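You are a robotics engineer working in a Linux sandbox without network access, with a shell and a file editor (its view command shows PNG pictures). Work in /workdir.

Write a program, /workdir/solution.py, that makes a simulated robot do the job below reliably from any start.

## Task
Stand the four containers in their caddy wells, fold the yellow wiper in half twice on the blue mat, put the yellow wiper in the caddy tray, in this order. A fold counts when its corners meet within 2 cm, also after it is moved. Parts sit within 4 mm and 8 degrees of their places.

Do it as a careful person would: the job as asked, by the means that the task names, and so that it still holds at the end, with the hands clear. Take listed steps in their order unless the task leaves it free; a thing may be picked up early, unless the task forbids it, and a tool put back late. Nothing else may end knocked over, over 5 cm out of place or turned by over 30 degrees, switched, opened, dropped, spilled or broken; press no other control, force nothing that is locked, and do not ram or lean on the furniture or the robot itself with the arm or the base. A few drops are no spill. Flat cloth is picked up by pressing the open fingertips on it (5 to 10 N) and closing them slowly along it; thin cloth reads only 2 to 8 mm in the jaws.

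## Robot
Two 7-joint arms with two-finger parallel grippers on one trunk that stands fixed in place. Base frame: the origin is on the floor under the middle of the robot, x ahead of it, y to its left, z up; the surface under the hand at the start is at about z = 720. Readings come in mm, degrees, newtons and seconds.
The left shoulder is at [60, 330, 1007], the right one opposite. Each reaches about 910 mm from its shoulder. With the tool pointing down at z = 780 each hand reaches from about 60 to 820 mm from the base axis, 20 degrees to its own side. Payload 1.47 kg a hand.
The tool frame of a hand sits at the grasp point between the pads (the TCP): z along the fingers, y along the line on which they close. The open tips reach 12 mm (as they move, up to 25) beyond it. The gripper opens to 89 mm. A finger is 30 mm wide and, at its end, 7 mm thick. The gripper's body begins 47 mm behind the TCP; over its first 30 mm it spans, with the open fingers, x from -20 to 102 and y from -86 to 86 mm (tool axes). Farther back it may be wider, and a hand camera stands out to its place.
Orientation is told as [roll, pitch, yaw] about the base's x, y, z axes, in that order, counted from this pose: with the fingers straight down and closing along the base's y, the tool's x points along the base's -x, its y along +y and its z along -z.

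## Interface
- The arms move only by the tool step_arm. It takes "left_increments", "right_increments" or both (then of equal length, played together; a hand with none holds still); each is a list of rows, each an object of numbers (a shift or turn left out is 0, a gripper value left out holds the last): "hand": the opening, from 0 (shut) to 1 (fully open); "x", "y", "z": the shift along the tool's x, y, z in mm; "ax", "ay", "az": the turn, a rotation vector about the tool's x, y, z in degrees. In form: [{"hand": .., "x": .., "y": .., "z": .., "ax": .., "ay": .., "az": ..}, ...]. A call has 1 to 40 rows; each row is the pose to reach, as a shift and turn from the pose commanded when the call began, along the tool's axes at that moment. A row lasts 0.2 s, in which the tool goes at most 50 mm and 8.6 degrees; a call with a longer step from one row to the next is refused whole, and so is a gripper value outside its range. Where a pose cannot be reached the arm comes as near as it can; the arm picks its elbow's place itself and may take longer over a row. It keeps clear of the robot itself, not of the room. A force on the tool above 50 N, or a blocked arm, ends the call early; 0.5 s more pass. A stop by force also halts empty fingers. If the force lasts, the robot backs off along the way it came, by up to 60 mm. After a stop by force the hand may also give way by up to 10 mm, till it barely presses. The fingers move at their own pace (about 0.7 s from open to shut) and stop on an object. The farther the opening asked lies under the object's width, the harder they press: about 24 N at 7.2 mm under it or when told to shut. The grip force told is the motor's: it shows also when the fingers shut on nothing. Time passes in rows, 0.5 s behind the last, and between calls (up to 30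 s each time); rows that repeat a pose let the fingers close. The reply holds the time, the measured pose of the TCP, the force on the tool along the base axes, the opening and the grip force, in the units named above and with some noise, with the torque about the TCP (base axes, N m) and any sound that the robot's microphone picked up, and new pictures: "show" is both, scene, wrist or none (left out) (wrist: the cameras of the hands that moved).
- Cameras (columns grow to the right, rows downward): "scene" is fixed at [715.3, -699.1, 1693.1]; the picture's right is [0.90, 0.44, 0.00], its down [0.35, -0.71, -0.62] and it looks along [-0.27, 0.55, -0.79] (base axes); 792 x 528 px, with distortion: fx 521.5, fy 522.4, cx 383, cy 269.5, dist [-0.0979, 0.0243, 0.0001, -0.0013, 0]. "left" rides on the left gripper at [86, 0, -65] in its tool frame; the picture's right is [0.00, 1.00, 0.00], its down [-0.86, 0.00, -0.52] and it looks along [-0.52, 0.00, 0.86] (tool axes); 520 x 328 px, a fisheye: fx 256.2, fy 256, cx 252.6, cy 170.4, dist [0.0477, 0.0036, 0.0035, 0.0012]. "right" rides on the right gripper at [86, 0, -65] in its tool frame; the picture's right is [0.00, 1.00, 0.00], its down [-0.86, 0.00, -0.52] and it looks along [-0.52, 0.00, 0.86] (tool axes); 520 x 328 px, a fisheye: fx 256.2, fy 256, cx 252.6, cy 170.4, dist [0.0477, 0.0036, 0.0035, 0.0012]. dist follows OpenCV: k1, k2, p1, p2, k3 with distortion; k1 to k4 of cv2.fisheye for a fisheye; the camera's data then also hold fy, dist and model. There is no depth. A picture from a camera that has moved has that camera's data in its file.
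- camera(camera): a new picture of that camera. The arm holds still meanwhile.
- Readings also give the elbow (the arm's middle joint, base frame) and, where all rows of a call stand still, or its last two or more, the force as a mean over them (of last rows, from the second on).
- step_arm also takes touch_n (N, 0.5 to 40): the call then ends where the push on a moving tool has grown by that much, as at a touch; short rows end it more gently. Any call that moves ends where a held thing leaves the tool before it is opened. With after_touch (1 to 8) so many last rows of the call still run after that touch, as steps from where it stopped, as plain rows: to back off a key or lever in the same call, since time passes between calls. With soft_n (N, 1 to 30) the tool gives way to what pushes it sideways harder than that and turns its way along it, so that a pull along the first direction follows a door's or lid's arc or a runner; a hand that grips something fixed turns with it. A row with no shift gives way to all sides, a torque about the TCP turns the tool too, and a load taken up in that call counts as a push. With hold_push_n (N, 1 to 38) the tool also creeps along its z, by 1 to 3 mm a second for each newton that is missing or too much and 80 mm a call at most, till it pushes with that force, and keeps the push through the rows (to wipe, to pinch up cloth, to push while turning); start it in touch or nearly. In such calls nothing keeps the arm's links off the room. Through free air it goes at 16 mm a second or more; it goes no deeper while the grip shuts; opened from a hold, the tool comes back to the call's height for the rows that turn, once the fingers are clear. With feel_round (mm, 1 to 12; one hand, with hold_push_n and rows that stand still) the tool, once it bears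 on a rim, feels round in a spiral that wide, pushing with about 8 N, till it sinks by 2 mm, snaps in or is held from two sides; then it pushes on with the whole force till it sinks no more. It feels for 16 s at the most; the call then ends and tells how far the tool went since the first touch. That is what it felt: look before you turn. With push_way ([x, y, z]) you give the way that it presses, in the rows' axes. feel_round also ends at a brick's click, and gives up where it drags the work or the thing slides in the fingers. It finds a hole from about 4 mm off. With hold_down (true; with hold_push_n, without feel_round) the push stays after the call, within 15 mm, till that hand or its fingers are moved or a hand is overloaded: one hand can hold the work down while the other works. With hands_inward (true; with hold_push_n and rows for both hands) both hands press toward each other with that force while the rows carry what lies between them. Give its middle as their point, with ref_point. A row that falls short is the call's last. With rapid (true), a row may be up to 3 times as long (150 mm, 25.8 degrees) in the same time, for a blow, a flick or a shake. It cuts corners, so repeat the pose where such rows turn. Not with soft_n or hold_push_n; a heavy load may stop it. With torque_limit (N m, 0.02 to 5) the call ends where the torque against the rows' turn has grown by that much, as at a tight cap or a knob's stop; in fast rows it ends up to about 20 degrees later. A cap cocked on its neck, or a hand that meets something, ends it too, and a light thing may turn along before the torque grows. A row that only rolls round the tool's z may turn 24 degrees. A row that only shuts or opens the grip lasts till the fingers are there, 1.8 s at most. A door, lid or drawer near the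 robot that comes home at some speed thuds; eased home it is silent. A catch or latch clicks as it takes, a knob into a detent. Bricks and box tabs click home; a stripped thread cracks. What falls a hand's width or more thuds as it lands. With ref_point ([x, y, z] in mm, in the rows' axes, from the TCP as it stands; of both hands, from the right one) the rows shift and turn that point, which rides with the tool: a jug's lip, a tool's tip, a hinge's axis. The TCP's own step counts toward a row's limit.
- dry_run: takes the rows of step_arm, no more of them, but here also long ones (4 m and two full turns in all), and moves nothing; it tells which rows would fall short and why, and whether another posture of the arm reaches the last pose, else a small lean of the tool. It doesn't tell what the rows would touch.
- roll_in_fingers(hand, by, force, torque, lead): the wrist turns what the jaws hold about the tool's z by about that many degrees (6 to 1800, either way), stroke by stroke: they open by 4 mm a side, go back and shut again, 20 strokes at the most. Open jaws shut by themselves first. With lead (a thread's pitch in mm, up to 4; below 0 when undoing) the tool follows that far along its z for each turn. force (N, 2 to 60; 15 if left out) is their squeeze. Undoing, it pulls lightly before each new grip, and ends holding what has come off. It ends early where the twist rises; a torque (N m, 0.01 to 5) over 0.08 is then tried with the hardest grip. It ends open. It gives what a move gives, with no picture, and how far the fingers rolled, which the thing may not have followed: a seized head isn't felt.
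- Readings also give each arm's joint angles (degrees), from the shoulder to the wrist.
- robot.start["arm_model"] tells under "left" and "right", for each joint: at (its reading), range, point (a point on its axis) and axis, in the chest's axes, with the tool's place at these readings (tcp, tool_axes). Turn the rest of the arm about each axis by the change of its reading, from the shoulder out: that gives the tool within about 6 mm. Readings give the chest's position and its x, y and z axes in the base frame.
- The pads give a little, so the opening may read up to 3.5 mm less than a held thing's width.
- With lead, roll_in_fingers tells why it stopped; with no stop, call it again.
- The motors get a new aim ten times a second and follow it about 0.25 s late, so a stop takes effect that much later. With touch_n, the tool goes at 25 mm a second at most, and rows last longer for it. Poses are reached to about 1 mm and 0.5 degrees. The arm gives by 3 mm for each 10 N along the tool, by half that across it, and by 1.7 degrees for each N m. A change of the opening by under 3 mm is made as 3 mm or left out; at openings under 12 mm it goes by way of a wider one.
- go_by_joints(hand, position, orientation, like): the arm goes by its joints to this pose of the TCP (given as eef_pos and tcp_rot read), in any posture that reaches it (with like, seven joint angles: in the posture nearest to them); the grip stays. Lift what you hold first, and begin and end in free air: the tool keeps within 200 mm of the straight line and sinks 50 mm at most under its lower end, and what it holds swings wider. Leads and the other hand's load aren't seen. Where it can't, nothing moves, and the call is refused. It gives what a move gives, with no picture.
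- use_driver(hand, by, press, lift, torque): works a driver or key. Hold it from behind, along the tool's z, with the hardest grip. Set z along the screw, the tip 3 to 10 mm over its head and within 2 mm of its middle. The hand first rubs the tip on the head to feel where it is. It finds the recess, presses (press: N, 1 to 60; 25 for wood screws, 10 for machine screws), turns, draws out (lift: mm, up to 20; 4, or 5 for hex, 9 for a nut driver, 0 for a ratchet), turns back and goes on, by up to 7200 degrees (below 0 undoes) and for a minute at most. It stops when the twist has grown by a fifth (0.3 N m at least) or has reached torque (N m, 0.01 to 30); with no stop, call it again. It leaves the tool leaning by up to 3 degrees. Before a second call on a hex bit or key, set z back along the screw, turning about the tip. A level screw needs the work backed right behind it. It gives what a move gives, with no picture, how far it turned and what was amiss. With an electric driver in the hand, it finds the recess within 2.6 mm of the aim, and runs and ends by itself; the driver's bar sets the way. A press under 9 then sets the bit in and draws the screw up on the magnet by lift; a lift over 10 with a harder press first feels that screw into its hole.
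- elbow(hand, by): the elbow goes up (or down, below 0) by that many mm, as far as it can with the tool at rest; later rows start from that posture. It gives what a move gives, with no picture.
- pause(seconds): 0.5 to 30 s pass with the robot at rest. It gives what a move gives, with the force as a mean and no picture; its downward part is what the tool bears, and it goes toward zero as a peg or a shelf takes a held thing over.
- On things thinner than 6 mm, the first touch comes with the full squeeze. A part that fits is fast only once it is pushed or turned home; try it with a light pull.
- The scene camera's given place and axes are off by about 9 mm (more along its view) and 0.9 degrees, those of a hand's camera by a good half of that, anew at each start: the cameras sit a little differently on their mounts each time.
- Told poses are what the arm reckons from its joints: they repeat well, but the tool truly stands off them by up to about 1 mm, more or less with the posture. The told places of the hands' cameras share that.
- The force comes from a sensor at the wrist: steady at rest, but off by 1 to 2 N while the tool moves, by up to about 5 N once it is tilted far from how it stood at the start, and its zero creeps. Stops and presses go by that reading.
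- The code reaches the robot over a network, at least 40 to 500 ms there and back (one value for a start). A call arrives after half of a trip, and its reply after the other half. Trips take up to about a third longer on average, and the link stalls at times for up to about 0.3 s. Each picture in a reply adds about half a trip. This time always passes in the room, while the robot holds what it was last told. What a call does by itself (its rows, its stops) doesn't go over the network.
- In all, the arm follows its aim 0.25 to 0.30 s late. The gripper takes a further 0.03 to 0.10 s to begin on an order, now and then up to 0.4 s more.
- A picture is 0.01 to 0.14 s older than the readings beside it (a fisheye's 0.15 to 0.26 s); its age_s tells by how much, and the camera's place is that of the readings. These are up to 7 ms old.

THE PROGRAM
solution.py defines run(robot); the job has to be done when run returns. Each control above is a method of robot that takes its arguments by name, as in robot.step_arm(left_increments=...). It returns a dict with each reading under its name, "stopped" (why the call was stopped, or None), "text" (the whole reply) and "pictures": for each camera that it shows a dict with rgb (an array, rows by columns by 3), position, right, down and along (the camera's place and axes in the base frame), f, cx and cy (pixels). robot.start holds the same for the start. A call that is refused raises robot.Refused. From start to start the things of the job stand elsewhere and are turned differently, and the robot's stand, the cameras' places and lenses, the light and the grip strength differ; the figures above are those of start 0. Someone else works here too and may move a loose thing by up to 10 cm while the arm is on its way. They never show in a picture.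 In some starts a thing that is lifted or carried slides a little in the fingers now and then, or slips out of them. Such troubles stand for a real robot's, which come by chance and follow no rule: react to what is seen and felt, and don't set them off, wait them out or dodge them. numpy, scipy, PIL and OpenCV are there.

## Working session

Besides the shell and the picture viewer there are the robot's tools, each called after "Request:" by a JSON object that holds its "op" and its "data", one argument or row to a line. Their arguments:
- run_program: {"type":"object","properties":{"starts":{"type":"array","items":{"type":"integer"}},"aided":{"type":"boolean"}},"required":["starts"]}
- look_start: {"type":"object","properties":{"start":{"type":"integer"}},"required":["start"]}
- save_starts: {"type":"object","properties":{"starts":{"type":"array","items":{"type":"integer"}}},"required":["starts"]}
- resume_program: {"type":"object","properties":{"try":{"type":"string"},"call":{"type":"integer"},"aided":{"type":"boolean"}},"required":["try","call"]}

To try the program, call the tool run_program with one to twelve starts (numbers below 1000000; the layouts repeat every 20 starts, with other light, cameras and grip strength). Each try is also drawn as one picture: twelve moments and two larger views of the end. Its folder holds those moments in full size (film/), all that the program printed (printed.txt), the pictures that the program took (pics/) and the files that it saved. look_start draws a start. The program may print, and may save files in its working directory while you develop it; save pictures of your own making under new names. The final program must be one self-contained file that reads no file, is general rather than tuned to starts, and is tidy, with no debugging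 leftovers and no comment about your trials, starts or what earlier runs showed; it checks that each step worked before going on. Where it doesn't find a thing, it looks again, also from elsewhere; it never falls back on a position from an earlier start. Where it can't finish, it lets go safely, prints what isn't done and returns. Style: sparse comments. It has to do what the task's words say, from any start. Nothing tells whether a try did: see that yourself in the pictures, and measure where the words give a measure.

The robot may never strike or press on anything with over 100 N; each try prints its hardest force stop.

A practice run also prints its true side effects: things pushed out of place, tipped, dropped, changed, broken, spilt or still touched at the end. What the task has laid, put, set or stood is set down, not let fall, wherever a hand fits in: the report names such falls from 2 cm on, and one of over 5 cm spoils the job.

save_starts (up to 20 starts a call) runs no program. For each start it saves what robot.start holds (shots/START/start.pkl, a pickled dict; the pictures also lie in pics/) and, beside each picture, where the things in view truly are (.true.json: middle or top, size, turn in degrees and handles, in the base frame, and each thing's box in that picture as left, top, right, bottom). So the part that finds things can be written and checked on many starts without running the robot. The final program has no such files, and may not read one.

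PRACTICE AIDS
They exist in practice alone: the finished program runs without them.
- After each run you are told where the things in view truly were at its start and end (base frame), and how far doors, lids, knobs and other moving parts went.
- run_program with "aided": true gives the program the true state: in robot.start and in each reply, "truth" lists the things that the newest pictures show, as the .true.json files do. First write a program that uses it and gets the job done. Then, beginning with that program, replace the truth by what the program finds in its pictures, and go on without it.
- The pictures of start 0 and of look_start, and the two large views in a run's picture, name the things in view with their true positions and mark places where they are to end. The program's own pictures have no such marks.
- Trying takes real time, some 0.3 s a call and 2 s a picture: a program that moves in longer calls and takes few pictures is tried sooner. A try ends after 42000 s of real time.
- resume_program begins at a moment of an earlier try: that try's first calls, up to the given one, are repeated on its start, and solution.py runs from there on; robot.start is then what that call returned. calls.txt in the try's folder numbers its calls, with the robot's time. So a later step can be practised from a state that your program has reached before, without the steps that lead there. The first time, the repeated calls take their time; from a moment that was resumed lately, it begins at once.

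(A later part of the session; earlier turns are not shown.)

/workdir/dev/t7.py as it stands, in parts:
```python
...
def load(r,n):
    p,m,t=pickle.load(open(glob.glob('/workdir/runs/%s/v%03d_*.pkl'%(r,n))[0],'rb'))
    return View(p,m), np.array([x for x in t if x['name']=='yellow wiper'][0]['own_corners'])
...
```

```bash
cd /workdir && cat > /tmp/c.py <<'E'
import pickle,glob,sys
import numpy as np
last=None
for f in sorted(glob.glob('runs/%s/v*.pkl'%sys.argv[1])):
    p,m,t=pickle.load(open(f,'rb'))
    for x in t or []:
        if 'caddy' in x['name'] and 'well' not in x['name']:
            s=(x['name'],x.get('centre'),x.get('turn'),x.get('yaw'))
            if s!=last: print(f[-15:],{k:v for k,v in x.items() if k not in('box',)})
            last=s
E
python3 /tmp/c.py 148_start89 | cut -c1-330 | head -30; cut -c1-230 runs/148_start89/log.txt | grep -v "elbow\|  see \|likeness" | tail -22
```

```text
9/v001_left.pkl {'name': 'caddy tray', 'top': [420.0, -290.0, 724.0], 'size': [224.0, 196.0], 'yaw': -90.0}
9/v001_left.pkl {'name': 'wipe-down caddy', 'centre': [456.0, -290.0, 737.0], 'size': [234.0, 278.0, 34.0], 'yaw': -90.0, 'tilt': 0, 'foot_top_z': [720.0, 754.0]}
/v002_right.pkl {'name': 'caddy tray', 'top': [420.0, -290.0, 724.0], 'size': [224.0, 196.0], 'yaw': -90.0}
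/v002_right.pkl {'name': 'wipe-down caddy', 'centre': [456.0, -290.0, 737.0], 'size': [234.0, 278.0, 34.0], 'yaw': -90.0, 'tilt': 0, 'foot_top_z': [720.0, 754.0]}
9/v003_left.pkl {'name': 'caddy tray', 'top': [420.0, -290.0, 724.0], 'size': [224.0, 196.0], 'yaw': -90.0}
9/v003_left.pkl {'name': 'wipe-down caddy', 'centre': [456.0, -290.0, 737.0], 'size': [234.0, 278.0, 34.0], 'yaw': -90.0, 'tilt': 0, 'foot_top_z': [720.0, 754.0]}
/v004_right.pkl {'name': 'caddy tray', 'top': [420.0, -290.0, 724.0], 'size': [224.0, 196.0], 'yaw': -90.0}
/v004_right.pkl {'name': 'wipe-down caddy', 'centre': [456.0, -290.0, 737.0], 'size': [234.0, 278.0, 34.0], 'yaw': -90.0, 'tilt': 0, 'foot_top_z': [720.0, 754.0]}
9/v005_left.pkl {'name': 'caddy tray', 'top': [420.0, -290.0, 724.0], 'size': [224.0, 196.0], 'yaw': -90.0}
9/v005_left.pkl {'name': 'wipe-down caddy', 'centre': [456.0, -290.0, 737.0], 'size': [234.0, 278.0, 34.0], 'yaw': -90.0, 'tilt': 0, 'foot_top_z': [720.0, 754.0]}
/v006_right.pkl {'name': 'caddy tray', 'top': [420.0, -290.0, 724.0], 'size': [224.0, 196.0], 'yaw': -90.0}
/v006_right.pkl {'name': 'wipe-down caddy', 'centre': [456.0, -290.0, 737.0], 'size': [234.0, 278.0, 34.0], 'yaw': -90.0, 'tilt': 0, 'foot_top_z': [720.0, 754.0]}
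/v007_right.pkl {'name': 'caddy tray', 'top': [420.0, -290.0, 724.0], 'size': [224.0, 196.0], 'yaw': -90.0}
/v010_right.pkl {'name': 'wipe-down caddy', 'centre': [456.0, -290.0, 737.0], 'size': [234.0, 278.0, 34.0], 'yaw': -90.0, 'tilt': 0, 'foot_top_z': [720.0, 754.0]}
/v011_right.pkl {'name': 'caddy tray', 'top': [420.0, -290.0, 724.0], 'size': [224.0, 196.0], 'yaw': -90.0}
/v011_right.pkl {'name': 'wipe-down caddy', 'centre': [456.0, -290.0, 737.0], 'size': [234.0, 278.0, 34.0], 'yaw': -90.0, 'tilt': 0, 'foot_top_z': [720.0, 754.0]}
/v012_right.pkl {'name': 'caddy tray', 'top': [420.0, -290.0, 724.0], 'size': [224.0, 196.0], 'yaw': -90.0}
/v012_right.pkl {'name': 'wipe-down caddy', 'centre': [456.0, -290.0, 737.0], 'size': [234.0, 278.0, 34.0], 'yaw': -90.0, 'tilt': 0, 'foot_top_z': [720.0, 754.0]}
/v013_right.pkl {'name': 'caddy tray', 'top': [423.0, -299.0, 724.0], 'size': [224.0, 196.0], 'yaw': -90.0}
/v013_right.pkl {'name': 'wipe-down caddy', 'centre': [459.0, -298.0, 737.0], 'size': [234.0, 278.0, 34.0], 'yaw': -90.0, 'tilt': 0, 'foot_top_z': [720.0, 754.0]}
/v014_right.pkl {'name': 'caddy tray', 'top': [423.0, -299.0, 724.0], 'size': [224.0, 196.0], 'yaw': -90.0}
/v014_right.pkl {'name': 'wipe-down caddy', 'centre': [459.0, -298.0, 737.0], 'size': [234.0, 278.0, 34.0], 'yaw': -90.0, 'tilt': 0, 'foot_top_z': [720.0, 754.0]}
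/v015_right.pkl {'name': 'caddy tray', 'top': [423.0, -299.0, 724.0], 'size': [224.0, 196.0], 'yaw': -90.0}
/v015_right.pkl {'name': 'wipe-down caddy', 'centre': [459.0, -298.0, 737.0], 'size': [234.0, 278.0, 34.0], 'yaw': -90.0, 'tilt': 0, 'foot_top_z': [720.0, 754.0]}
/v016_right.pkl {'name': 'caddy tray', 'top': [423.0, -299.0, 724.0], 'size': [224.0, 196.0], 'yaw': -90.0}
/v016_right.pkl {'name': 'wipe-down caddy', 'centre': [459.0, -298.0, 737.0], 'size': [234.0, 278.0, 34.0], 'yaw': -90.0, 'tilt': 0, 'foot_top_z': [720.0, 754.0]}
/v017_right.pkl {'name': 'caddy tray', 'top': [423.0, -299.0, 724.0], 'size': [224.0, 196.0], 'yaw': -90.0}
/v017_right.pkl {'name': 'wipe-down caddy', 'centre': [459.0, -298.0, 737.0], 'size': [234.0, 278.0, 34.0], 'yaw': -90.0, 'tilt': 0, 'foot_top_z': [720.0, 754.0]}
/v018_right.pkl {'name': 'caddy tray', 'top': [423.0, -299.0, 724.0], 'size': [224.0, 196.0], 'yaw': -90.0}
/v018_right.pkl {'name': 'wipe-down caddy', 'centre': [459.0, -298.0, 737.0], 'size': [234.0, 278.0, 34.0], 'yaw': -90.0, 'tilt': 0, 'foot_top_z': [720.0, 754.0]}
  clear? rinse bottle 285.82 28.63
  SHORT right hand : row 7 (row 7: joint 6, 7 at its end (1 is at the shoulder); short by 5.0 mm and 5.0 degrees) [[382, 551, 1021, 180, 0, 0], [585, -493, 912, 136, 4, 0]] t 774.40
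  lying? lens fluid vial [ 582.5 -494. ] 125.00 0.99 ('v107', [1.5, -1.0])
  SHORT right hand : row 1 (row 1: joint 6, 7 at its end (1 is at the shoulder); short by 5.0 mm and 5.0 degrees) [[382, 551, 1021, 180, 0, 0], [584, -493, 911, 135, 4, 0]] t 778.10
TROUBLE a move ended early (out of reach) [ 381.5  550.8 1021.2  179.7   -0.2   -0.3] [ 583.6 -492.7  911.4  135.4    3.9   -0.2] 778.10
  SHORT right hand : row 3 (row 3: joint 6, 7 at its end (1 is at the shoulder); short by 12.0 mm and 2.0 degrees) [[381, 551, 1021, 180, 0, 0], [506, -398, 938, 122, 12, 0]] t 781.60
  seated? lens fluid vial [13.8 11.8] 0.24
  lying? lens fluid vial [ 581.4 -494. ] 124.00 0.99 ('v109', [0.4, -1.0])
STAND lens fluid vial 786.60
  clear? swab canister 109.97 29.46
  clear? duster can 169.50 29.46
  clear? rinse bottle 286.82 29.46
  SHORT right hand : row 7 (row 7: joint 6, 7 at its end (1 is at the shoulder); short by 4.0 mm and 5.0 degrees) [[382, 551, 1022, 180, 0, 0], [584, -495, 911, 136, 4, 0]] t 792.50
  lying? lens fluid vial [ 582.5 -493. ] 124.00 0.99 ('v110', [1.5, -0.0])
  SHORT right hand : row 1 (row 1: joint 6, 7 at its end (1 is at the shoulder); short by 5.0 mm and 6.0 degrees) [[382, 551, 1021, 180, 0, 0], [583, -495, 911, 135, 4, 0]] t 795.50
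TROUBLE a move ended early (out of reach) [ 381.5  550.7 1021.4  179.7   -0.2   -0.3] [ 583.4 -494.6  910.6  135.1    4.3    0. ] 795.50
  caddy [ 0.5 -1.2  0.4] 0.65
  seated? duster can [-0.1 -1.1] 0.94
  seated? rinse bottle [1.3 0.4] 0.95
  seated? swab canister [0.  0.8] 0.89
CLOTH 3 802.20 479.28 [ 420.5 -295.7    2.3]
RESULT False 810.40Traceback (most recent call last):
  File "/tmp/c.py", line 9, in <module>
    if s!=last: print(f[-15:],{k:v for k,v in x.items() if k not in('box',)})
                ~~~~~^^^^^^^^^^^^^^^^^^^^^^^^^^^^^^^^^^^^^^^^^^^^^^^^^^^^^^^^
BrokenPipeError: [Errno 32] Broken pipe
```

```bash
cd /workdir && cut -c1-260 runs/148_start92/log.txt | grep -v "elbow\|  see \|likeness\|sag\|route\|seated?\|clear?" | head -120; ls runs/148_start92 | grep -v "^v\|^c[0-9]"
```

```text
survey {'left': [1.02, 1.0, 1.02], 'right': [1.02, 1.0, 0.99]} {'left': array([-0.5,  0. ,  2.5, -0.1, -0.4, -0.1]), 'right': array([ -1.7,   3.8, -12.3,  -0.3,   0.6,  -0.3])} 580.56 [ 521.6 -389.2    0.1]
STAND rinse bottle 25.50
  over rinse bottle [627.2  76.8] 0.98 ('v9', [0.2, -0.2])
  near rinse bottle [627.4  76.9] 0.98 ('v10', [0.4, -0.1]) yaw 180.00 gap 69.40
  grip left 49.20 23.4 [ 0.1 -0.2  0.2]
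  set True 0.90 [-0.2 -0.2 -1.6]
  over rinse bottle [ 566.5 -148.4] 0.97 ('v14', [0.5, 1.6])
  near rinse bottle [ 566.3 -148.5] 0.97 ('v15', [0.3, 1.5]) yaw 270.00 gap 67.92
  grip right 49.20 23.5 [0.4 0.5 0.4]
  caddy [0.4 1.  0.3] 0.29
  down True [ 0.5 -0.1  7.3  0.3 -0.3  0.2] [-0.2  0.5 -2.3]
STAND duster can 91.50
  over duster can [515.1 210.9] 0.88 ('v20', [1.1, -0.1])
  near duster can [515.5 211. ] 0.87 ('v21', [1.5, -0.0]) yaw 180.00 gap 100.00
  grip left 40.50 20.0 [-0.6 -0.1  0.2]
  set True 18.60 [-0.7 -0.2  0. ]
  over duster can [505.1 181.1] 0.80 ('v25', [0.1, 1.1])
  near duster can [505.1 182.2] 0.81 ('v26', [0.1, 2.2]) yaw 270.00 gap 88.49
  grip right 40.50 23.8 [0.2 0.3 0.3]
TROUBLE test drop at [ 576. -301.] [ 379.1  548.  1021.3  180.2    0.    -0.3] [ 601.1 -354.8  879.7  270.3    0.    -0.1] 143.50
  lying? duster can [ 582.6 -170. ] 85.00 1.00 ('v29', [1.6, -1.0])
STAND duster can 156.30
  lying? duster can [ 582.6 -169. ] 85.00 1.00 ('v30', [1.6, 0.0])
  SHORT stopped in row 5 (right hand): the held thing left the tool; the commanded pose is now the measured one [[378, 549, 1022, 180, 0, 0], [530, 171, 777, 135, 0, 0]] t 183.80
TROUBLE a move ended early (stopped in row 5 (right hand): the held thing left the tool; the comma [ 378.5  548.8 1021.8  180.2    0.    -0.3] [530.2 171.2 776.6 134.9   0.   -0.3] 183.80
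  lying? duster can [529.5 169. ] 135.00 1.00 ('v34', [0.5, -1.0])
STAND swab canister 209.90
  over swab canister [664.6 244.2] 0.96 ('v35', [-0.4, 0.2])
  near swab canister [665.2 244.1] 0.98 ('v36', [0.2, 0.1]) yaw 180.00 gap 70.80
  grip left 32.50 24.7 [-0.4  0.   0.1]
  set True 0.40 [ 0.  -0.3  0.8]
  over swab canister [ 566.3 -148.3] 0.96 ('v40', [1.3, 1.7])
  near swab canister [ 566.1 -148.3] 0.98 ('v41', [1.1, 1.7]) yaw 270.00 gap 53.12
  grip right 31.90 24.2 [-0.3  0.2  0.2]
TROUBLE test drop at [ 631. -402.] [ 381.6  550.1 1018.4  179.9    0.2    0.4] [ 651.3 -457.   873.6  270.     0.    -0.4] 260.80
  lying? swab canister [ 475.9 -442.2] 284.00 1.00 ('v44', [0.9, 0.8])
STAND swab canister 272.80
  lying? swab canister [ 477.2 -444. ] 285.00 1.00 ('v45', [2.2, -1.0])
  lying? swab canister [ 574.6 -168. ] 225.00 1.00 ('v46', [2.6, 3.0])
  lying? swab canister [ 569.6 -170. ] 225.00 1.00 ('v47', [1.6, 2.0])
  SHORT stopped in row 5 (right hand): the held thing left the tool; the commanded pose is now the measured one [[382, 550, 1018, 180, 0, 0], [553, -186, 814, 225, 45, 0]] t 342.00
TROUBLE a move ended early (stopped in row 5 (right hand): the held thing left the tool; the comma [ 381.6  550.2 1018.4  179.9    0.1    0.4] [ 553.4 -185.7  813.8  224.8   44.9    0. ] 342.00
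  lying? swab canister [ 571.9 -159.7] 220.00 1.00 ('v49', [3.9, 2.3])
STAND lens fluid vial 357.00
  over lens fluid vial [526.1 379.8] 0.82 ('v50', [0.1, -0.2])
  near lens fluid vial [525.3 379.7] 0.90 ('v51', [-0.7, -0.3]) yaw 180.00 gap 100.00
  grip left 22.80 24.0 [ 0.  -0.7  0.3]
  set True 0.10 [-0.3 -0.6  1. ]
  over lens fluid vial [415.5 136. ] 0.87 ('v55', [0.5, 1.0])
  near lens fluid vial [415.3 136.8] 0.90 ('v56', [0.3, 1.8]) yaw 270.00 gap 78.85
  grip right 22.80 23.9 [-0.3  0.5  0. ]
TROUBLE test drop at [ 553. -211.] [ 379.9  549.9 1019.9  180.2   -0.2   -0.1] [ 577.2 -270.   868.7  196.2    0.3   -0.3] 417.10
  lying? lens fluid vial [ 473.6 -197. ] 311.00 0.98 ('v59', [-0.4, 3.0])
STAND lens fluid vial 427.60
  lying? lens fluid vial [ 472.6 -197. ] 310.00 0.99 ('v60', [-1.4, 3.0])
  SHORT left hand : row 18 (row 18: the arm would meet the other arm; short by 42.0 mm and 3.0 degrees) [[453, -96, 915, 135, 2, 1], [462, -193, 896, 131, -2, -1]] t 444.60
TROUBLE a move ended early (out of reach) [453.1 -95.7 915.1 135.1   1.7   0.9] [ 462.  -192.8  896.1  130.8   -1.8   -0.8] 444.60
  lying? lens fluid vial [ 473.6 -197. ] 310.00 0.98 ('v62', [-0.4, 3.0])
STAND lens fluid vial 461.10
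  lying? lens fluid vial [ 473.6 -197. ] 310.00 0.99 ('v63', [-0.4, 3.0])
  SHORT left hand : row 18 (row 18: the arm would meet the other arm; short by 42.0 mm and 3.0 degrees) [[457, -95, 914, 135, 2, 1], [463, -193, 896, 129, -2, -1]] t 476.80
TROUBLE a move ended early (out of reach) [457.  -95.3 913.7 135.1   1.6   1.2] [ 462.9 -193.   896.3  129.3   -1.6   -1.1] 476.80
  lying? lens fluid vial [ 473.6 -197. ] 311.00 0.98 ('v65', [-0.4, 3.0])
  lying? swab canister [ 634.4 -178.3] 295.00 1.00 ('v67', [0.4, 3.7])
  lying? duster can [529.5 169. ] 135.00 1.00 ('v69', [0.5, -1.0])
STAND lens fluid vial 524.80
  lying? lens fluid vial [ 473.6 -197. ] 311.00 0.99 ('v70', [-0.4, 3.0])
  SHORT left hand : row 18 (row 18: the arm would meet the other arm; short by 5.0 mm and 0.0 degrees) [[470, -112, 908, 136, 0, 1], [472, -202, 900, 312, 0, 1]] t 546.20
TROUBLE a move ended early (out of reach) [ 470.5 -111.6  908.2  136.4    0.     0.8] [ 471.6 -201.7  899.9  312.1    0.4    1.3] 546.20
  SHORT left hand : row 1 (row 1: the arm would meet the other arm; short by 5.0 mm and 0.0 degrees) [[471, -111, 921, 136, 0, 0], [472, -200, 903, 312, 1, 2]] t 549.30
  lying? lens fluid vial [ 473.6 -197. ] 311.00 0.98 ('v72', [-0.4, 3.0])
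STAND swab canister 561.40
  lying? swab canister [ 634.8 -179.4] 295.00 1.00 ('v73', [0.8, 2.6])
  lying? swab canister [ 570.6 -169. ] 225.00 1.00 ('v74', [2.6, 3.0])
  SHORT right hand : row 4 (row 4: the arm is stretched; short by 12.0 mm and 0.0 degrees) [[381, 549, 1020, 180, 0, 0], [577, -162, 826, 225, -45, 0]] t 620.10
  over swab canister [ 544.2 -193.9] 0.94 ('v75', [0.2, 2.1])
  near swab canister [ 544.3 -193.4] 0.95 ('v76', [0.3, 2.6]) yaw 310.00 gap 93.77
  grip right 31.90 24.4 [ 0.   0.5 -0.4]
  caddy [ 0.3 -0.8 -0.1] 0.47
  down True [ 1.1 -0.3  0.6  0.1 -0.2  0. ] [-0.3  0.4 -0.2]
STAND lens fluid vial 653.90
  lying? lens fluid vial [ 474.6 -199. ] 311.00 1.00 ('v81', [0.6, 1.0])
  SHORT left hand : row 18 (row 18: the arm would meet the other arm; short by 6.0 mm and 0.0 degrees) [[471, -112, 910, 136, 0, 1], [473, -202, 900, 312, 1, 2]] t 664.60
TROUBLE a move ended early (out of reach) [ 471.  -112.4  910.3  136.4   -0.1    0.9] [ 472.7 -202.2  900.2  312.2    0.6    1.7] 664.60
  SHORT left hand : row 1 (row 1: the arm would meet the other arm; short by 7.0 mm and 0.0 degrees) [[471, -112, 919, 136, 0, 1], [473, -200, 903, 312, 1, 2]] t 667.80
  lying? lens fluid vial [ 473.6 -197. ] 310.00 0.99 ('v83', [-0.4, 3.0])
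STAND lens fluid vial 679.50
  lying? lens fluid vial [ 474.6 -198. ] 310.00 0.99 ('v84', [0.6, 2.0])
  SHORT left hand : row 18 (row 18: the arm would meet the other arm; short by 7.0 mm and 0.0 degrees) [[472, -109, 910, 136, 0, 1], [472, -200, 900, 311, 0, 1]] t 696.80
TROUBLE a move ended early (out of reach) [ 471.9 -109.4  909.8  135.6    0.     0.8] [ 471.9 -200.5  900.1  311.     0.5    1.3] 696.80
  SHORT left hand : row 1 (row 1: the arm would meet the other arm; short by 6.0 mm and 0.0 degrees) [[472, -109, 920, 136, 0, 1], [472, -199, 903, 311, 1, 2]] t 699.90
  lying? lens fluid vial [ 473.6 -197. ] 310.00 0.98 ('v86', [-0.4, 3.0])
  lying? duster can [529.5 168.9] 135.00 1.00 ('v88', [0.5, -1.1])
STAND duster can 730.60
  lying? duster can [529.4 168.9] 135.00 1.00 ('v89', [0.4, -1.1])
  SHORT left hand : row 6 (row 6: the arm is stretched; short by 5.0 mm and 0.0 degrees) [[562, 136, 849, 135, -45, 0], [380, -480, 1020, 180, 0, 0]] t 762.50
  over duster can [515.5 184.8] 0.78 ('v90', [-0.5, 1.8])
  near duster can [515.1 184.8] 0.75 ('v91', [-0.9, 1.8]) yaw 310.00 gap 99.05
  grip right 40.50 20.2 [-0.2  0.3 -0.2]
  caddy [ 0.2  0.1 -0.2] 0.53
  down True [ 0.8 -0.2  0.3  0.1  0.1  0.1] [ 0.2  0.5 -0.2]
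STAND lens fluid vial 801.40
  lying? lens fluid vial [ 473.6 -197. ] 311.00 0.99 ('v96', [-0.4, 3.0])
  SHORT stopped in row 23 (right hand): the held thing left the tool; the commanded pose is now the measured one [[380, 550, 1020, 180, 0, 0], [530, 155, 899, 142, 0, 0]] t 822.10
TROUBLE a move ended early (stopped in row 23 (right hand): the held thing left the tool; the comm [ 380.1  550.1 1020.2  180.     0.     0. ] [529.8 154.6 898.7 142.2   0.    0. ] 822.10
  lying? lens fluid vial [562.9 152.8] 149.00 0.98 ('v98', [0.9, -0.2])
STAND lens fluid vial 835.60
  lying? lens fluid vial [561.6 153.1] 150.00 1.00 ('v99', [-0.4, 0.1])
  lying? lens fluid vial [569.  170.4] 135.00 0.99 ('v100', [-1.0, 0.4])
  SHORT left hand : row 5 (row 5: the arm is stretched; short by 16.0 mm and 0.0 degrees) [[576, 160, 831, 135, -45, 0], [381, -480, 1020, 180, 0, 0]] t 890.70
  over lens fluid vial [538.4 202. ] 0.90 ('v101', [-0.6, 1.0])
  near lens fluid vial [537.7 201.4] 0.94 ('v102', [-1.3, 0.4]) yaw 70.00 gap 100.00
  grip left 22.80 20.2 [-0.6 -0.5  0.6]
  set True -0.20 [-0.6 -0.9  0.6]
  over lens fluid vial [521.4 165.2] 0.83 ('v106', [0.4, 1.2])
  near lens fluid vial [522.2 165. ] 0.88 ('v107', [1.2, 1.0]) yaw 160.00 gap 67.35
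  grip right 22.80 24.4 [ 0.6 -0.1 -0.3]
  caddy [-0.4 -0.3  0.4] 0.33
  down True [ 0.4 -0.4  2.7  0.1  0.1  0. ] [0.4 0.  0. ]
  caddy [-0.2 -0.1  0.1] 0.61
bench.pkl
calls.txt
film
film.png
log.txt
pics
printed.txt
solution.py
```

```bash
cd /workdir && cat > dev/caddy_true.py <<'E'
import pickle,glob,sys
last=None
for f in sorted(glob.glob('runs/%s/v*.pkl'%sys.argv[1])):
    p,m,t=pickle.load(open(f,'rb'))
    for x in t or []:
        if x['name']=='wipe-down caddy':
            s=(x['centre'],x['yaw'])
            if s!=last: print(f[-15:],s)
            last=s
E
python3 dev/caddy_true.py 148_start89; cat dev/drops.py; python3 dev/drops.py 2>&1 | tail -30; head -5 runs/148_start102/calls.txt
```

```text
9/v001_left.pkl ([456.0, -290.0, 737.0], -90.0)
/v013_right.pkl ([459.0, -298.0, 737.0], -90.0)
9/v026_left.pkl ([459.0, -299.0, 737.0], -90.0)
9/v035_left.pkl ([456.0, -293.0, 737.0], -88.0)
9/v048_left.pkl ([456.0, -294.0, 737.0], -88.0)
/v071_right.pkl ([457.0, -294.0, 737.0], -88.0)
import glob,re
n=0;ns=0
for d in sorted(glob.glob('/workdir/runs/*_start*')):
    try: L=open(d+'/log.txt').read().replace('np.float64','').split('\n')
    except: continue
    if not L[0].startswith('survey'): continue
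    end=next((i for i,l in enumerate(L) if l.startswith('CLOTH')),len(L))
    L=L[:end+1]; n+=1; name=''; ev=0
    for i,l in enumerate(L):
        if l.startswith('STAND'): name=' '.join(l.split()[1:-1])
        if l.startswith('  route'): route=l
        if l.startswith('TROUBLE') and ('left the tool' in l or 'slipped' in l):
            ev+=1
            after=[m for m in L[i+1:] if name in m and re.search(r'(lying\?|see) .* (0\.[89]\d|1\.00) ',m)]
            nums=re.findall(r'\[([^\]]*)\]',l)
            pose=[[round(float(x)) for x in s.split()][:3] for s in nums[-2:]] if len(nums)>1 else ''
            pose=[p for p in pose if p[2]<1000]
            print(d[14:],name[:6],'DROP' if 'left the' in l else 'slip',pose,after[0].replace(name,'')[:70] if after else None)
    ns+=ev>0
print(n,ns)
142_start48 lens f slip [[449, 500, 819]]   see  [448.  499.7] 0.88 ('v34', [-1.0, 0.7])
142_start48 duster slip [[461, 211, 879]]   see  [459.7 208.6] 0.80 ('v56', [-0.3, 0.6])
142_start48 duster slip [[462, 210, 880]] None
142_start50 rinse  DROP [[562, -260, 884]]   lying?  [ 617.9 -335. ] 323.00 0.84 ('v30', [-4.1, -1.0])
142_start50 duster slip [[370, 359, 830]]   see  [368.3 358.3] 0.95 ('v36', [0.3, -0.7])
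146_start52 duster slip [[500, 181, 880]]   see  [500.2 181. ] 0.99 ('v30', [-0.8, 2.0])
146_start52 swab c DROP [[598, 197, 824]]   lying?  [690.8 258.1] 342.00 1.00 ('v42', [-3.2, 1.1])
146_start52 lens f DROP [[610, -356, 869]]   lying?  [ 559.7 -344.7] 209.00 0.98 ('v56', [-0.3, 1.3])
146_start52 swab c DROP [[698, 287, 824]]   lying?  [698.8 264.5] 90.00 1.00 ('v71', [-0.2, -0.5])
146_start52 swab c DROP [[698, 287, 824]]   lying?  [697.8 259.5] 90.00 1.00 ('v84', [-1.2, -0.5])
146_start54 duster DROP [[499, -190, 880]]   see  [ 487.8 -100.6] 0.97 ('v23', [-0.2, 0.4])
146_start54 lens f slip [[429, 224, 869]]   see  [432.5 221.9] 0.80 ('v49', [0.5, -1.1])
146_start55 duster DROP [[558, -319, 880]]   lying?  [ 827.2 -269.5] 273.00 0.87 ('v28', [0.2, 1.5])
146_start57 rinse  DROP [[723, 424, 878]]   see  [717.5 430.5] 0.99 ('v62', [-0.5, -0.5])
146_start57 rinse  DROP [[576, 107, 878]]   lying?  [511.3 197.9] 163.00 1.00 ('v68', [0.3, -0.1])
146_start59 duster slip [[412, 257, 880]] None
146_start61 duster slip [[454, 232, 879]]   see  [450.1 233.2] 0.98 ('v35', [-1.9, 1.2])
146_start61 duster DROP [[450, 233, 880]]   see  [450.1 233.2] 0.98 ('v35', [-1.9, 1.2])
148_start102 duster slip [[502, 68, 880]]   see  [502.9  68.1] 0.99 ('v22', [1.9, 2.1])
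148_start102 swab c DROP [[485, 224, 814]]   lying?  [502.2 205. ] 134.00 1.00 ('v56', [0.2, -1.0])
148_start102 swab c DROP [[486, 220, 814]]   lying?  [508.2 200. ] 132.00 1.00 ('v68', [0.2, -2.0])
148_start102 swab c DROP [[517, 189, 822]]   lying?  [559.2 153. ] 87.00 1.00 ('v74', [-0.8, -2.0])
148_start102 rinse  DROP [[611, -358, 885]]   lying?  [ 599.4 -350.8] 132.00 0.98 ('v104', [-8.6, -15.8])
148_start86 rinse  DROP [[511, -223, 878]]   see  [ 504.  -219.9] 0.98 ('v28', [0.0, -0.9])
148_start86 duster DROP [[431, 96, 823]]   lying?  [440.  88.] 135.00 1.00 ('v89', [2.0, -3.0])
148_start89 lens f DROP [[421, -380, 805]]   lying?  [ 420.9 -378.7] 154.00 1.00 ('v72', [-0.1, -0.7])
148_start92 duster DROP [[530, 171, 777]]   lying?  [529.5 169. ] 135.00 1.00 ('v34', [0.5, -1.0])
148_start92 swab c DROP [[553, -186, 814]]   lying?  [ 571.9 -159.7] 220.00 1.00 ('v49', [3.9, 2.3])
148_start92 lens f DROP [[530, 155, 899]]   lying?  [562.9 152.8] 149.00 0.98 ('v98', [0.9, -0.2])
141 52
1 5.2 s step_arm
2 6.7 s go_by_joints
3 8.9 s step_arm
4 9.0 s camera
5 9.2 s camera
```

```bash
cd /workdir && python3 dev/drops.py 2>&1 | grep DROP | cut -c1-130 | head -70; cat runs/146_start55/printed.txt | tail; ls runs/146_start55 | grep -v "^v\|^c[0-9]"
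```

```text
020_start0 duster DROP []   see  [415.3 238.6] 0.93 ('v30', [1.3, -2.4])
020_start0 duster DROP []   see  [407.8 235.7] 0.94 ('v34', [0.8, -3.3])
021_start17 rinse  DROP [[574, 104, 878]]   lying?  [567.  34.] 267.00 0.94 ('v22', [0.0, 1.0])
021_start19 lens f DROP [[339, 38, 864]]   see  [330.2  87. ] 0.95 ('v9', [0.2, 1.0])
021_start19 duster DROP [[412, 259, 932]]   see  [413.8 255.9] 0.92 ('v19', [-0.2, -1.1])
021_start19 rinse  DROP [[564, 118, 878]]   lying?  [534.4  31. ] 250.00 0.96 ('v27', [-0.6, 0.0])
021_start19 rinse  DROP [[537, 35, 817]]   lying?  [540.4  58. ] 247.00 0.98 ('v29', [-0.6, 1.0])
044_start3 swab c DROP [[387, -22, 868]]   see  [379.4   9.9] 0.96 ('v20', [0.4, 0.9])
044_start7 rinse  DROP [[581, 182, 835]]   see  [583.2 185.4] 0.97 ('v41', [-0.8, 0.4])
044_start9 duster DROP [[543, -265, 873]]   lying?  [604.5 119. ] -2.00 0.87 ('v29', [-3.5, 1.0])
112_start13 swab c DROP [[664, -328, 868]]   lying?  [ 577.9 -273. ] 198.00 1.00 ('v27', [-1.1, -2.0])
112_start13 rinse  DROP [[481, 195, 879]]   lying?  [459.9 194. ] 324.00 0.98 ('v66', [-21.1, -1.0])
112_start7 rinse  DROP [[608, 230, 834]]   lying?  [634.1 212.3] 180.00 0.94 ('v34', [28.1, -15.7])
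112_start7 rinse  DROP [[554, 136, 879]]   lying?  [536.7 115. ] 197.00 0.87 ('v43', [-24.3, -7.0])
112_start9 lens f DROP [[312, 408, 866]]   lying?  [277.5 405.8] 327.00 0.82 ('v11', [-37.5, -1.2])
115_start19 lens f DROP [[278, 315, 868]]   lying?  [260.4 365. ] 106.00 0.99 ('v40', [-0.6, -1.0])
115_start19 duster DROP [[412, 259, 879]] None
115_start8 swab c DROP [[460, 209, 823]]   lying?  [595.7 216. ] 70.00 0.99 ('v22', [-0.3, -3.0])
115_start9 lens f DROP [[315, 135, 960]] None
115_start9 rinse  DROP [[328, 243, 870]]   lying?  [309.3 262. ] 280.00 0.82 ('v151', [-18.7, 18.0])
116_start0 lens f DROP [[632, 35, 865]]   see  [633.6  37.1] 0.80 ('v15', [0.6, 0.1])
116_start0 lens f DROP [[632, 39, 861]]   see  [634.6  37.4] 0.80 ('v20', [-0.4, -0.6])
116_start0 rinse  DROP [[450, 244, 881]]   see  [436.  242.1] 0.93 ('v50', [1.0, -0.9])
116_start0 rinse  DROP [[434, 243, 882]]   see  [434.1 240.5] 0.93 ('v55', [0.1, -1.5])
116_start3 duster DROP [[413, 102, 986]]   lying?  [469.8 100. ] 324.00 1.00 ('v28', [-1.2, 2.0])
116_start3 duster DROP [[470, 100, 900]]   lying?  [463.8 104. ] 324.00 0.99 ('v44', [-3.2, 3.0])
116_start5 swab c DROP [[562, -434, 872]]   lying?  [ 600.8 -512. ] 295.00 1.00 ('v24', [-0.2, 3.0])
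116_start8 lens f DROP [[414, 128, 867]]   lying?  [387.7 247. ] 290.00 0.97 ('v36', [0.7, 1.0])
116_start8 lens f DROP [[403, 104, 868]]   lying?  [447.7 207. ] 218.00 0.98 ('v44', [2.7, 0.0])
123_start19 rinse  DROP [[564, 120, 835]]   lying?  [584.1 100.2] 177.00 0.96 ('v18', [23.1, -19.8])
123_start19 rinse  DROP [[560, 119, 881]]   lying?  [538.3 122. ] 182.00 0.87 ('v23', [-21.7, 2.0])
123_start5 lens f DROP [[409, 129, 866]]   lying?  [407.8 240. ] 76.00 0.98 ('v32', [-0.2, -1.0])
123_start7 rinse  DROP [[553, 136, 876]]   see  [554.4 133.2] 0.94 ('v31', [0.4, 0.2])
123_start9 lens f DROP [[315, 285, 868]]   lying?  [283.4 251. ] 350.00 0.86 ('v37', [-44.6, 22.0])
123_start9 lens f DROP [[481, -228, 866]]   see  [ 477.2 -228. ] 0.82 ('v46', [-1.8, -0.0])
127_start10 rinse  DROP [[561, -260, 883]]   lying?  [ 535.5 -128. ] 101.00 1.00 ('v28', [-0.5, 0.0])
127_start10 rinse  DROP [[571, -122, 869]]   lying?  [ 547.9 -166.5] 95.00 0.90 ('v45', [-20.1, -43.5])
127_start19 rinse  DROP [[610, 226, 834]]   lying?  [620.8 233.2] 225.00 0.99 ('v19', [8.8, 8.2])
127_start19 duster DROP [[421, -37, 877]] None
127_start19 lens f DROP [[372, 18, 956]]   lying?  [463.4 120. ] 27.00 0.98 ('v63', [-1.6, -1.0])
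137_start20 duster DROP [[510, -289, 880]]   lying?  [ 438.5 -286. ] 229.00 1.00 ('v45', [0.5, 0.0])
137_start20 duster DROP [[412, -500, 823]]   lying?  [ 409.5 -452. ] 95.00 0.99 ('v93', [-2.5, 1.0])
137_start23 lens f DROP [[556, -357, 866]]   lying?  [ 546. -226.] 110.00 0.99 ('v25', [-2.0, 0.0])
137_start37 rinse  DROP [[671, 308, 878]]   lying?  [719.1 399. ] 218.00 0.99 ('v42', [9.1, 8.0])
138_start27 lens f DROP [[560, -312, 867]]   lying?  [ 560.6 -178. ] 91.00 0.98 ('v16', [-0.4, -2.0])
138_start38 duster DROP [[325, 166, 925]]   lying?  [ 632.7 -155. ] 85.00 1.00 ('v72', [-0.3, -2.0])
138_start38 duster DROP [[551, -28, 900]]   lying?  [552.7 -22.9] 244.00 1.00 ('v77', [0.7, 4.1])
138_start38 duster DROP [[550, -30, 778]]   lying?  [551.5 -30.4] 270.00 1.00 ('v81', [-0.5, 3.6])
142_start46 rinse  DROP [[401, 107, 878]]   see  [393.2 116.2] 0.96 ('v11', [0.2, -0.8])
142_start46 lens f DROP [[342, 30, 869]]   lying?  [340.7 156.6] 77.00 0.97 ('v29', [0.7, -2.4])
142_start47 rinse  DROP [[540, 150, 833]]   see  [538.2 150.7] 0.98 ('v29', [0.2, 0.7])
142_start50 rinse  DROP [[562, -260, 884]]   lying?  [ 617.9 -335. ] 323.00 0.84 ('v30', [-4.1, -1.0])
146_start52 swab c DROP [[598, 197, 824]]   lying?  [690.8 258.1] 342.00 1.00 ('v42', [-3.2, 1.1])
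146_start52 lens f DROP [[610, -356, 869]]   lying?  [ 559.7 -344.7] 209.00 0.98 ('v56', [-0.3, 1.3])
146_start52 swab c DROP [[698, 287, 824]]   lying?  [698.8 264.5] 90.00 1.00 ('v71', [-0.2, -0.5])
146_start52 swab c DROP [[698, 287, 824]]   lying?  [697.8 259.5] 90.00 1.00 ('v84', [-1.2, -0.5])
146_start54 duster DROP [[499, -190, 880]]   see  [ 487.8 -100.6] 0.97 ('v23', [-0.2, 0.4])
146_start55 duster DROP [[558, -319, 880]]   lying?  [ 827.2 -269.5] 273.00 0.87 ('v28', [0.2, 1.5])
146_start57 rinse  DROP [[723, 424, 878]]   see  [717.5 430.5] 0.99 ('v62', [-0.5, -0.5])
146_start57 rinse  DROP [[576, 107, 878]]   lying?  [511.3 197.9] 163.00 1.00 ('v68', [0.3, -0.1])
146_start61 duster DROP [[450, 233, 880]]   see  [450.1 233.2] 0.98 ('v35', [-1.9, 1.2])
148_start102 swab c DROP [[485, 224, 814]]   lying?  [502.2 205. ] 134.00 1.00 ('v56', [0.2, -1.0])
148_start102 swab c DROP [[486, 220, 814]]   lying?  [508.2 200. ] 132.00 1.00 ('v68', [0.2, -2.0])
148_start102 swab c DROP [[517, 189, 822]]   lying?  [559.2 153. ] 87.00 1.00 ('v74', [-0.8, -2.0])
148_start102 rinse  DROP [[611, -358, 885]]   lying?  [ 599.4 -350.8] 132.00 0.98 ('v104', [-8.6, -15.8])
148_start86 rinse  DROP [[511, -223, 878]]   see  [ 504.  -219.9] 0.98 ('v28', [0.0, -0.9])
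148_start86 duster DROP [[431, 96, 823]]   lying?  [440.  88.] 135.00 1.00 ('v89', [2.0, -3.0])
148_start89 lens f DROP [[421, -380, 805]]   lying?  [ 420.9 -378.7] 154.00 1.00 ('v72', [-0.1, -0.7])
148_start92 duster DROP [[530, 171, 777]]   lying?  [529.5 169. ] 135.00 1.00 ('v34', [0.5, -1.0])
148_start92 swab c DROP [[553, -186, 814]]   lying?  [ 571.9 -159.7] 220.00 1.00 ('v49', [3.9, 2.3])
Not done: the duster can does not stand in its well; the wiper does not lie folded in the tray.
bench.pkl
calls.txt
film
film.png
log.txt
pics
printed.txt
solution.py
```

```bash
cd /workdir && cat dev/vm.py && python3 dev/vm.py 148_start102:103,104,117,118,119,124 && cat dev/edit.py
```

```text
import sys,glob,pickle,cv2,numpy as np
# vm.py run:n,n run:n ...
ims=[]
for a in sys.argv[1:]:
    r,ns=a.split(':')
    run=sorted(glob.glob('/workdir/runs/'+r+('' if 'start' in r else '_*')))[0]
    for n in ns.split(','):
        f=glob.glob(run+'/v%03d_*.pkl'%int(n))
        if not f: continue
        f=f[0]
        im=cv2.resize(pickle.load(open(f,'rb'))[0]['rgb'][...,::-1],(390,246),interpolation=cv2.INTER_AREA)
        cv2.putText(im,r+' '+f.split('/')[-1][:-4],(3,14),0,.5,(0,0,255),1); ims.append(im)
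c=min(4,len(ims))
while len(ims)%c: ims.append(ims[0]*0)
cv2.imwrite('/workdir/dev/m.png',np.vstack([np.hstack(ims[i:i+c]) for i in range(0,len(ims),c)]))
import re
def sub(path, old, new):
    s = open(path).read()
    assert s.count(old) == 1, (path, s.count(old), old[:70])
    open(path, "w").write(s.replace(old, new))
def between(path, a, b, new):
    s = open(path).read()
    assert s.count(a) == 1, (path, s.count(a), a)
    i = s.index(a); j = s.index(b, i + 1)
    open(path, "w").write(s[:i] + new + s[j:])
P1, P2, P3, P4 = ("/workdir/src/" + n for n in ("p1_base.py", "p2_vision.py", "p3_bench.py", "p4_cloth.py"))
```

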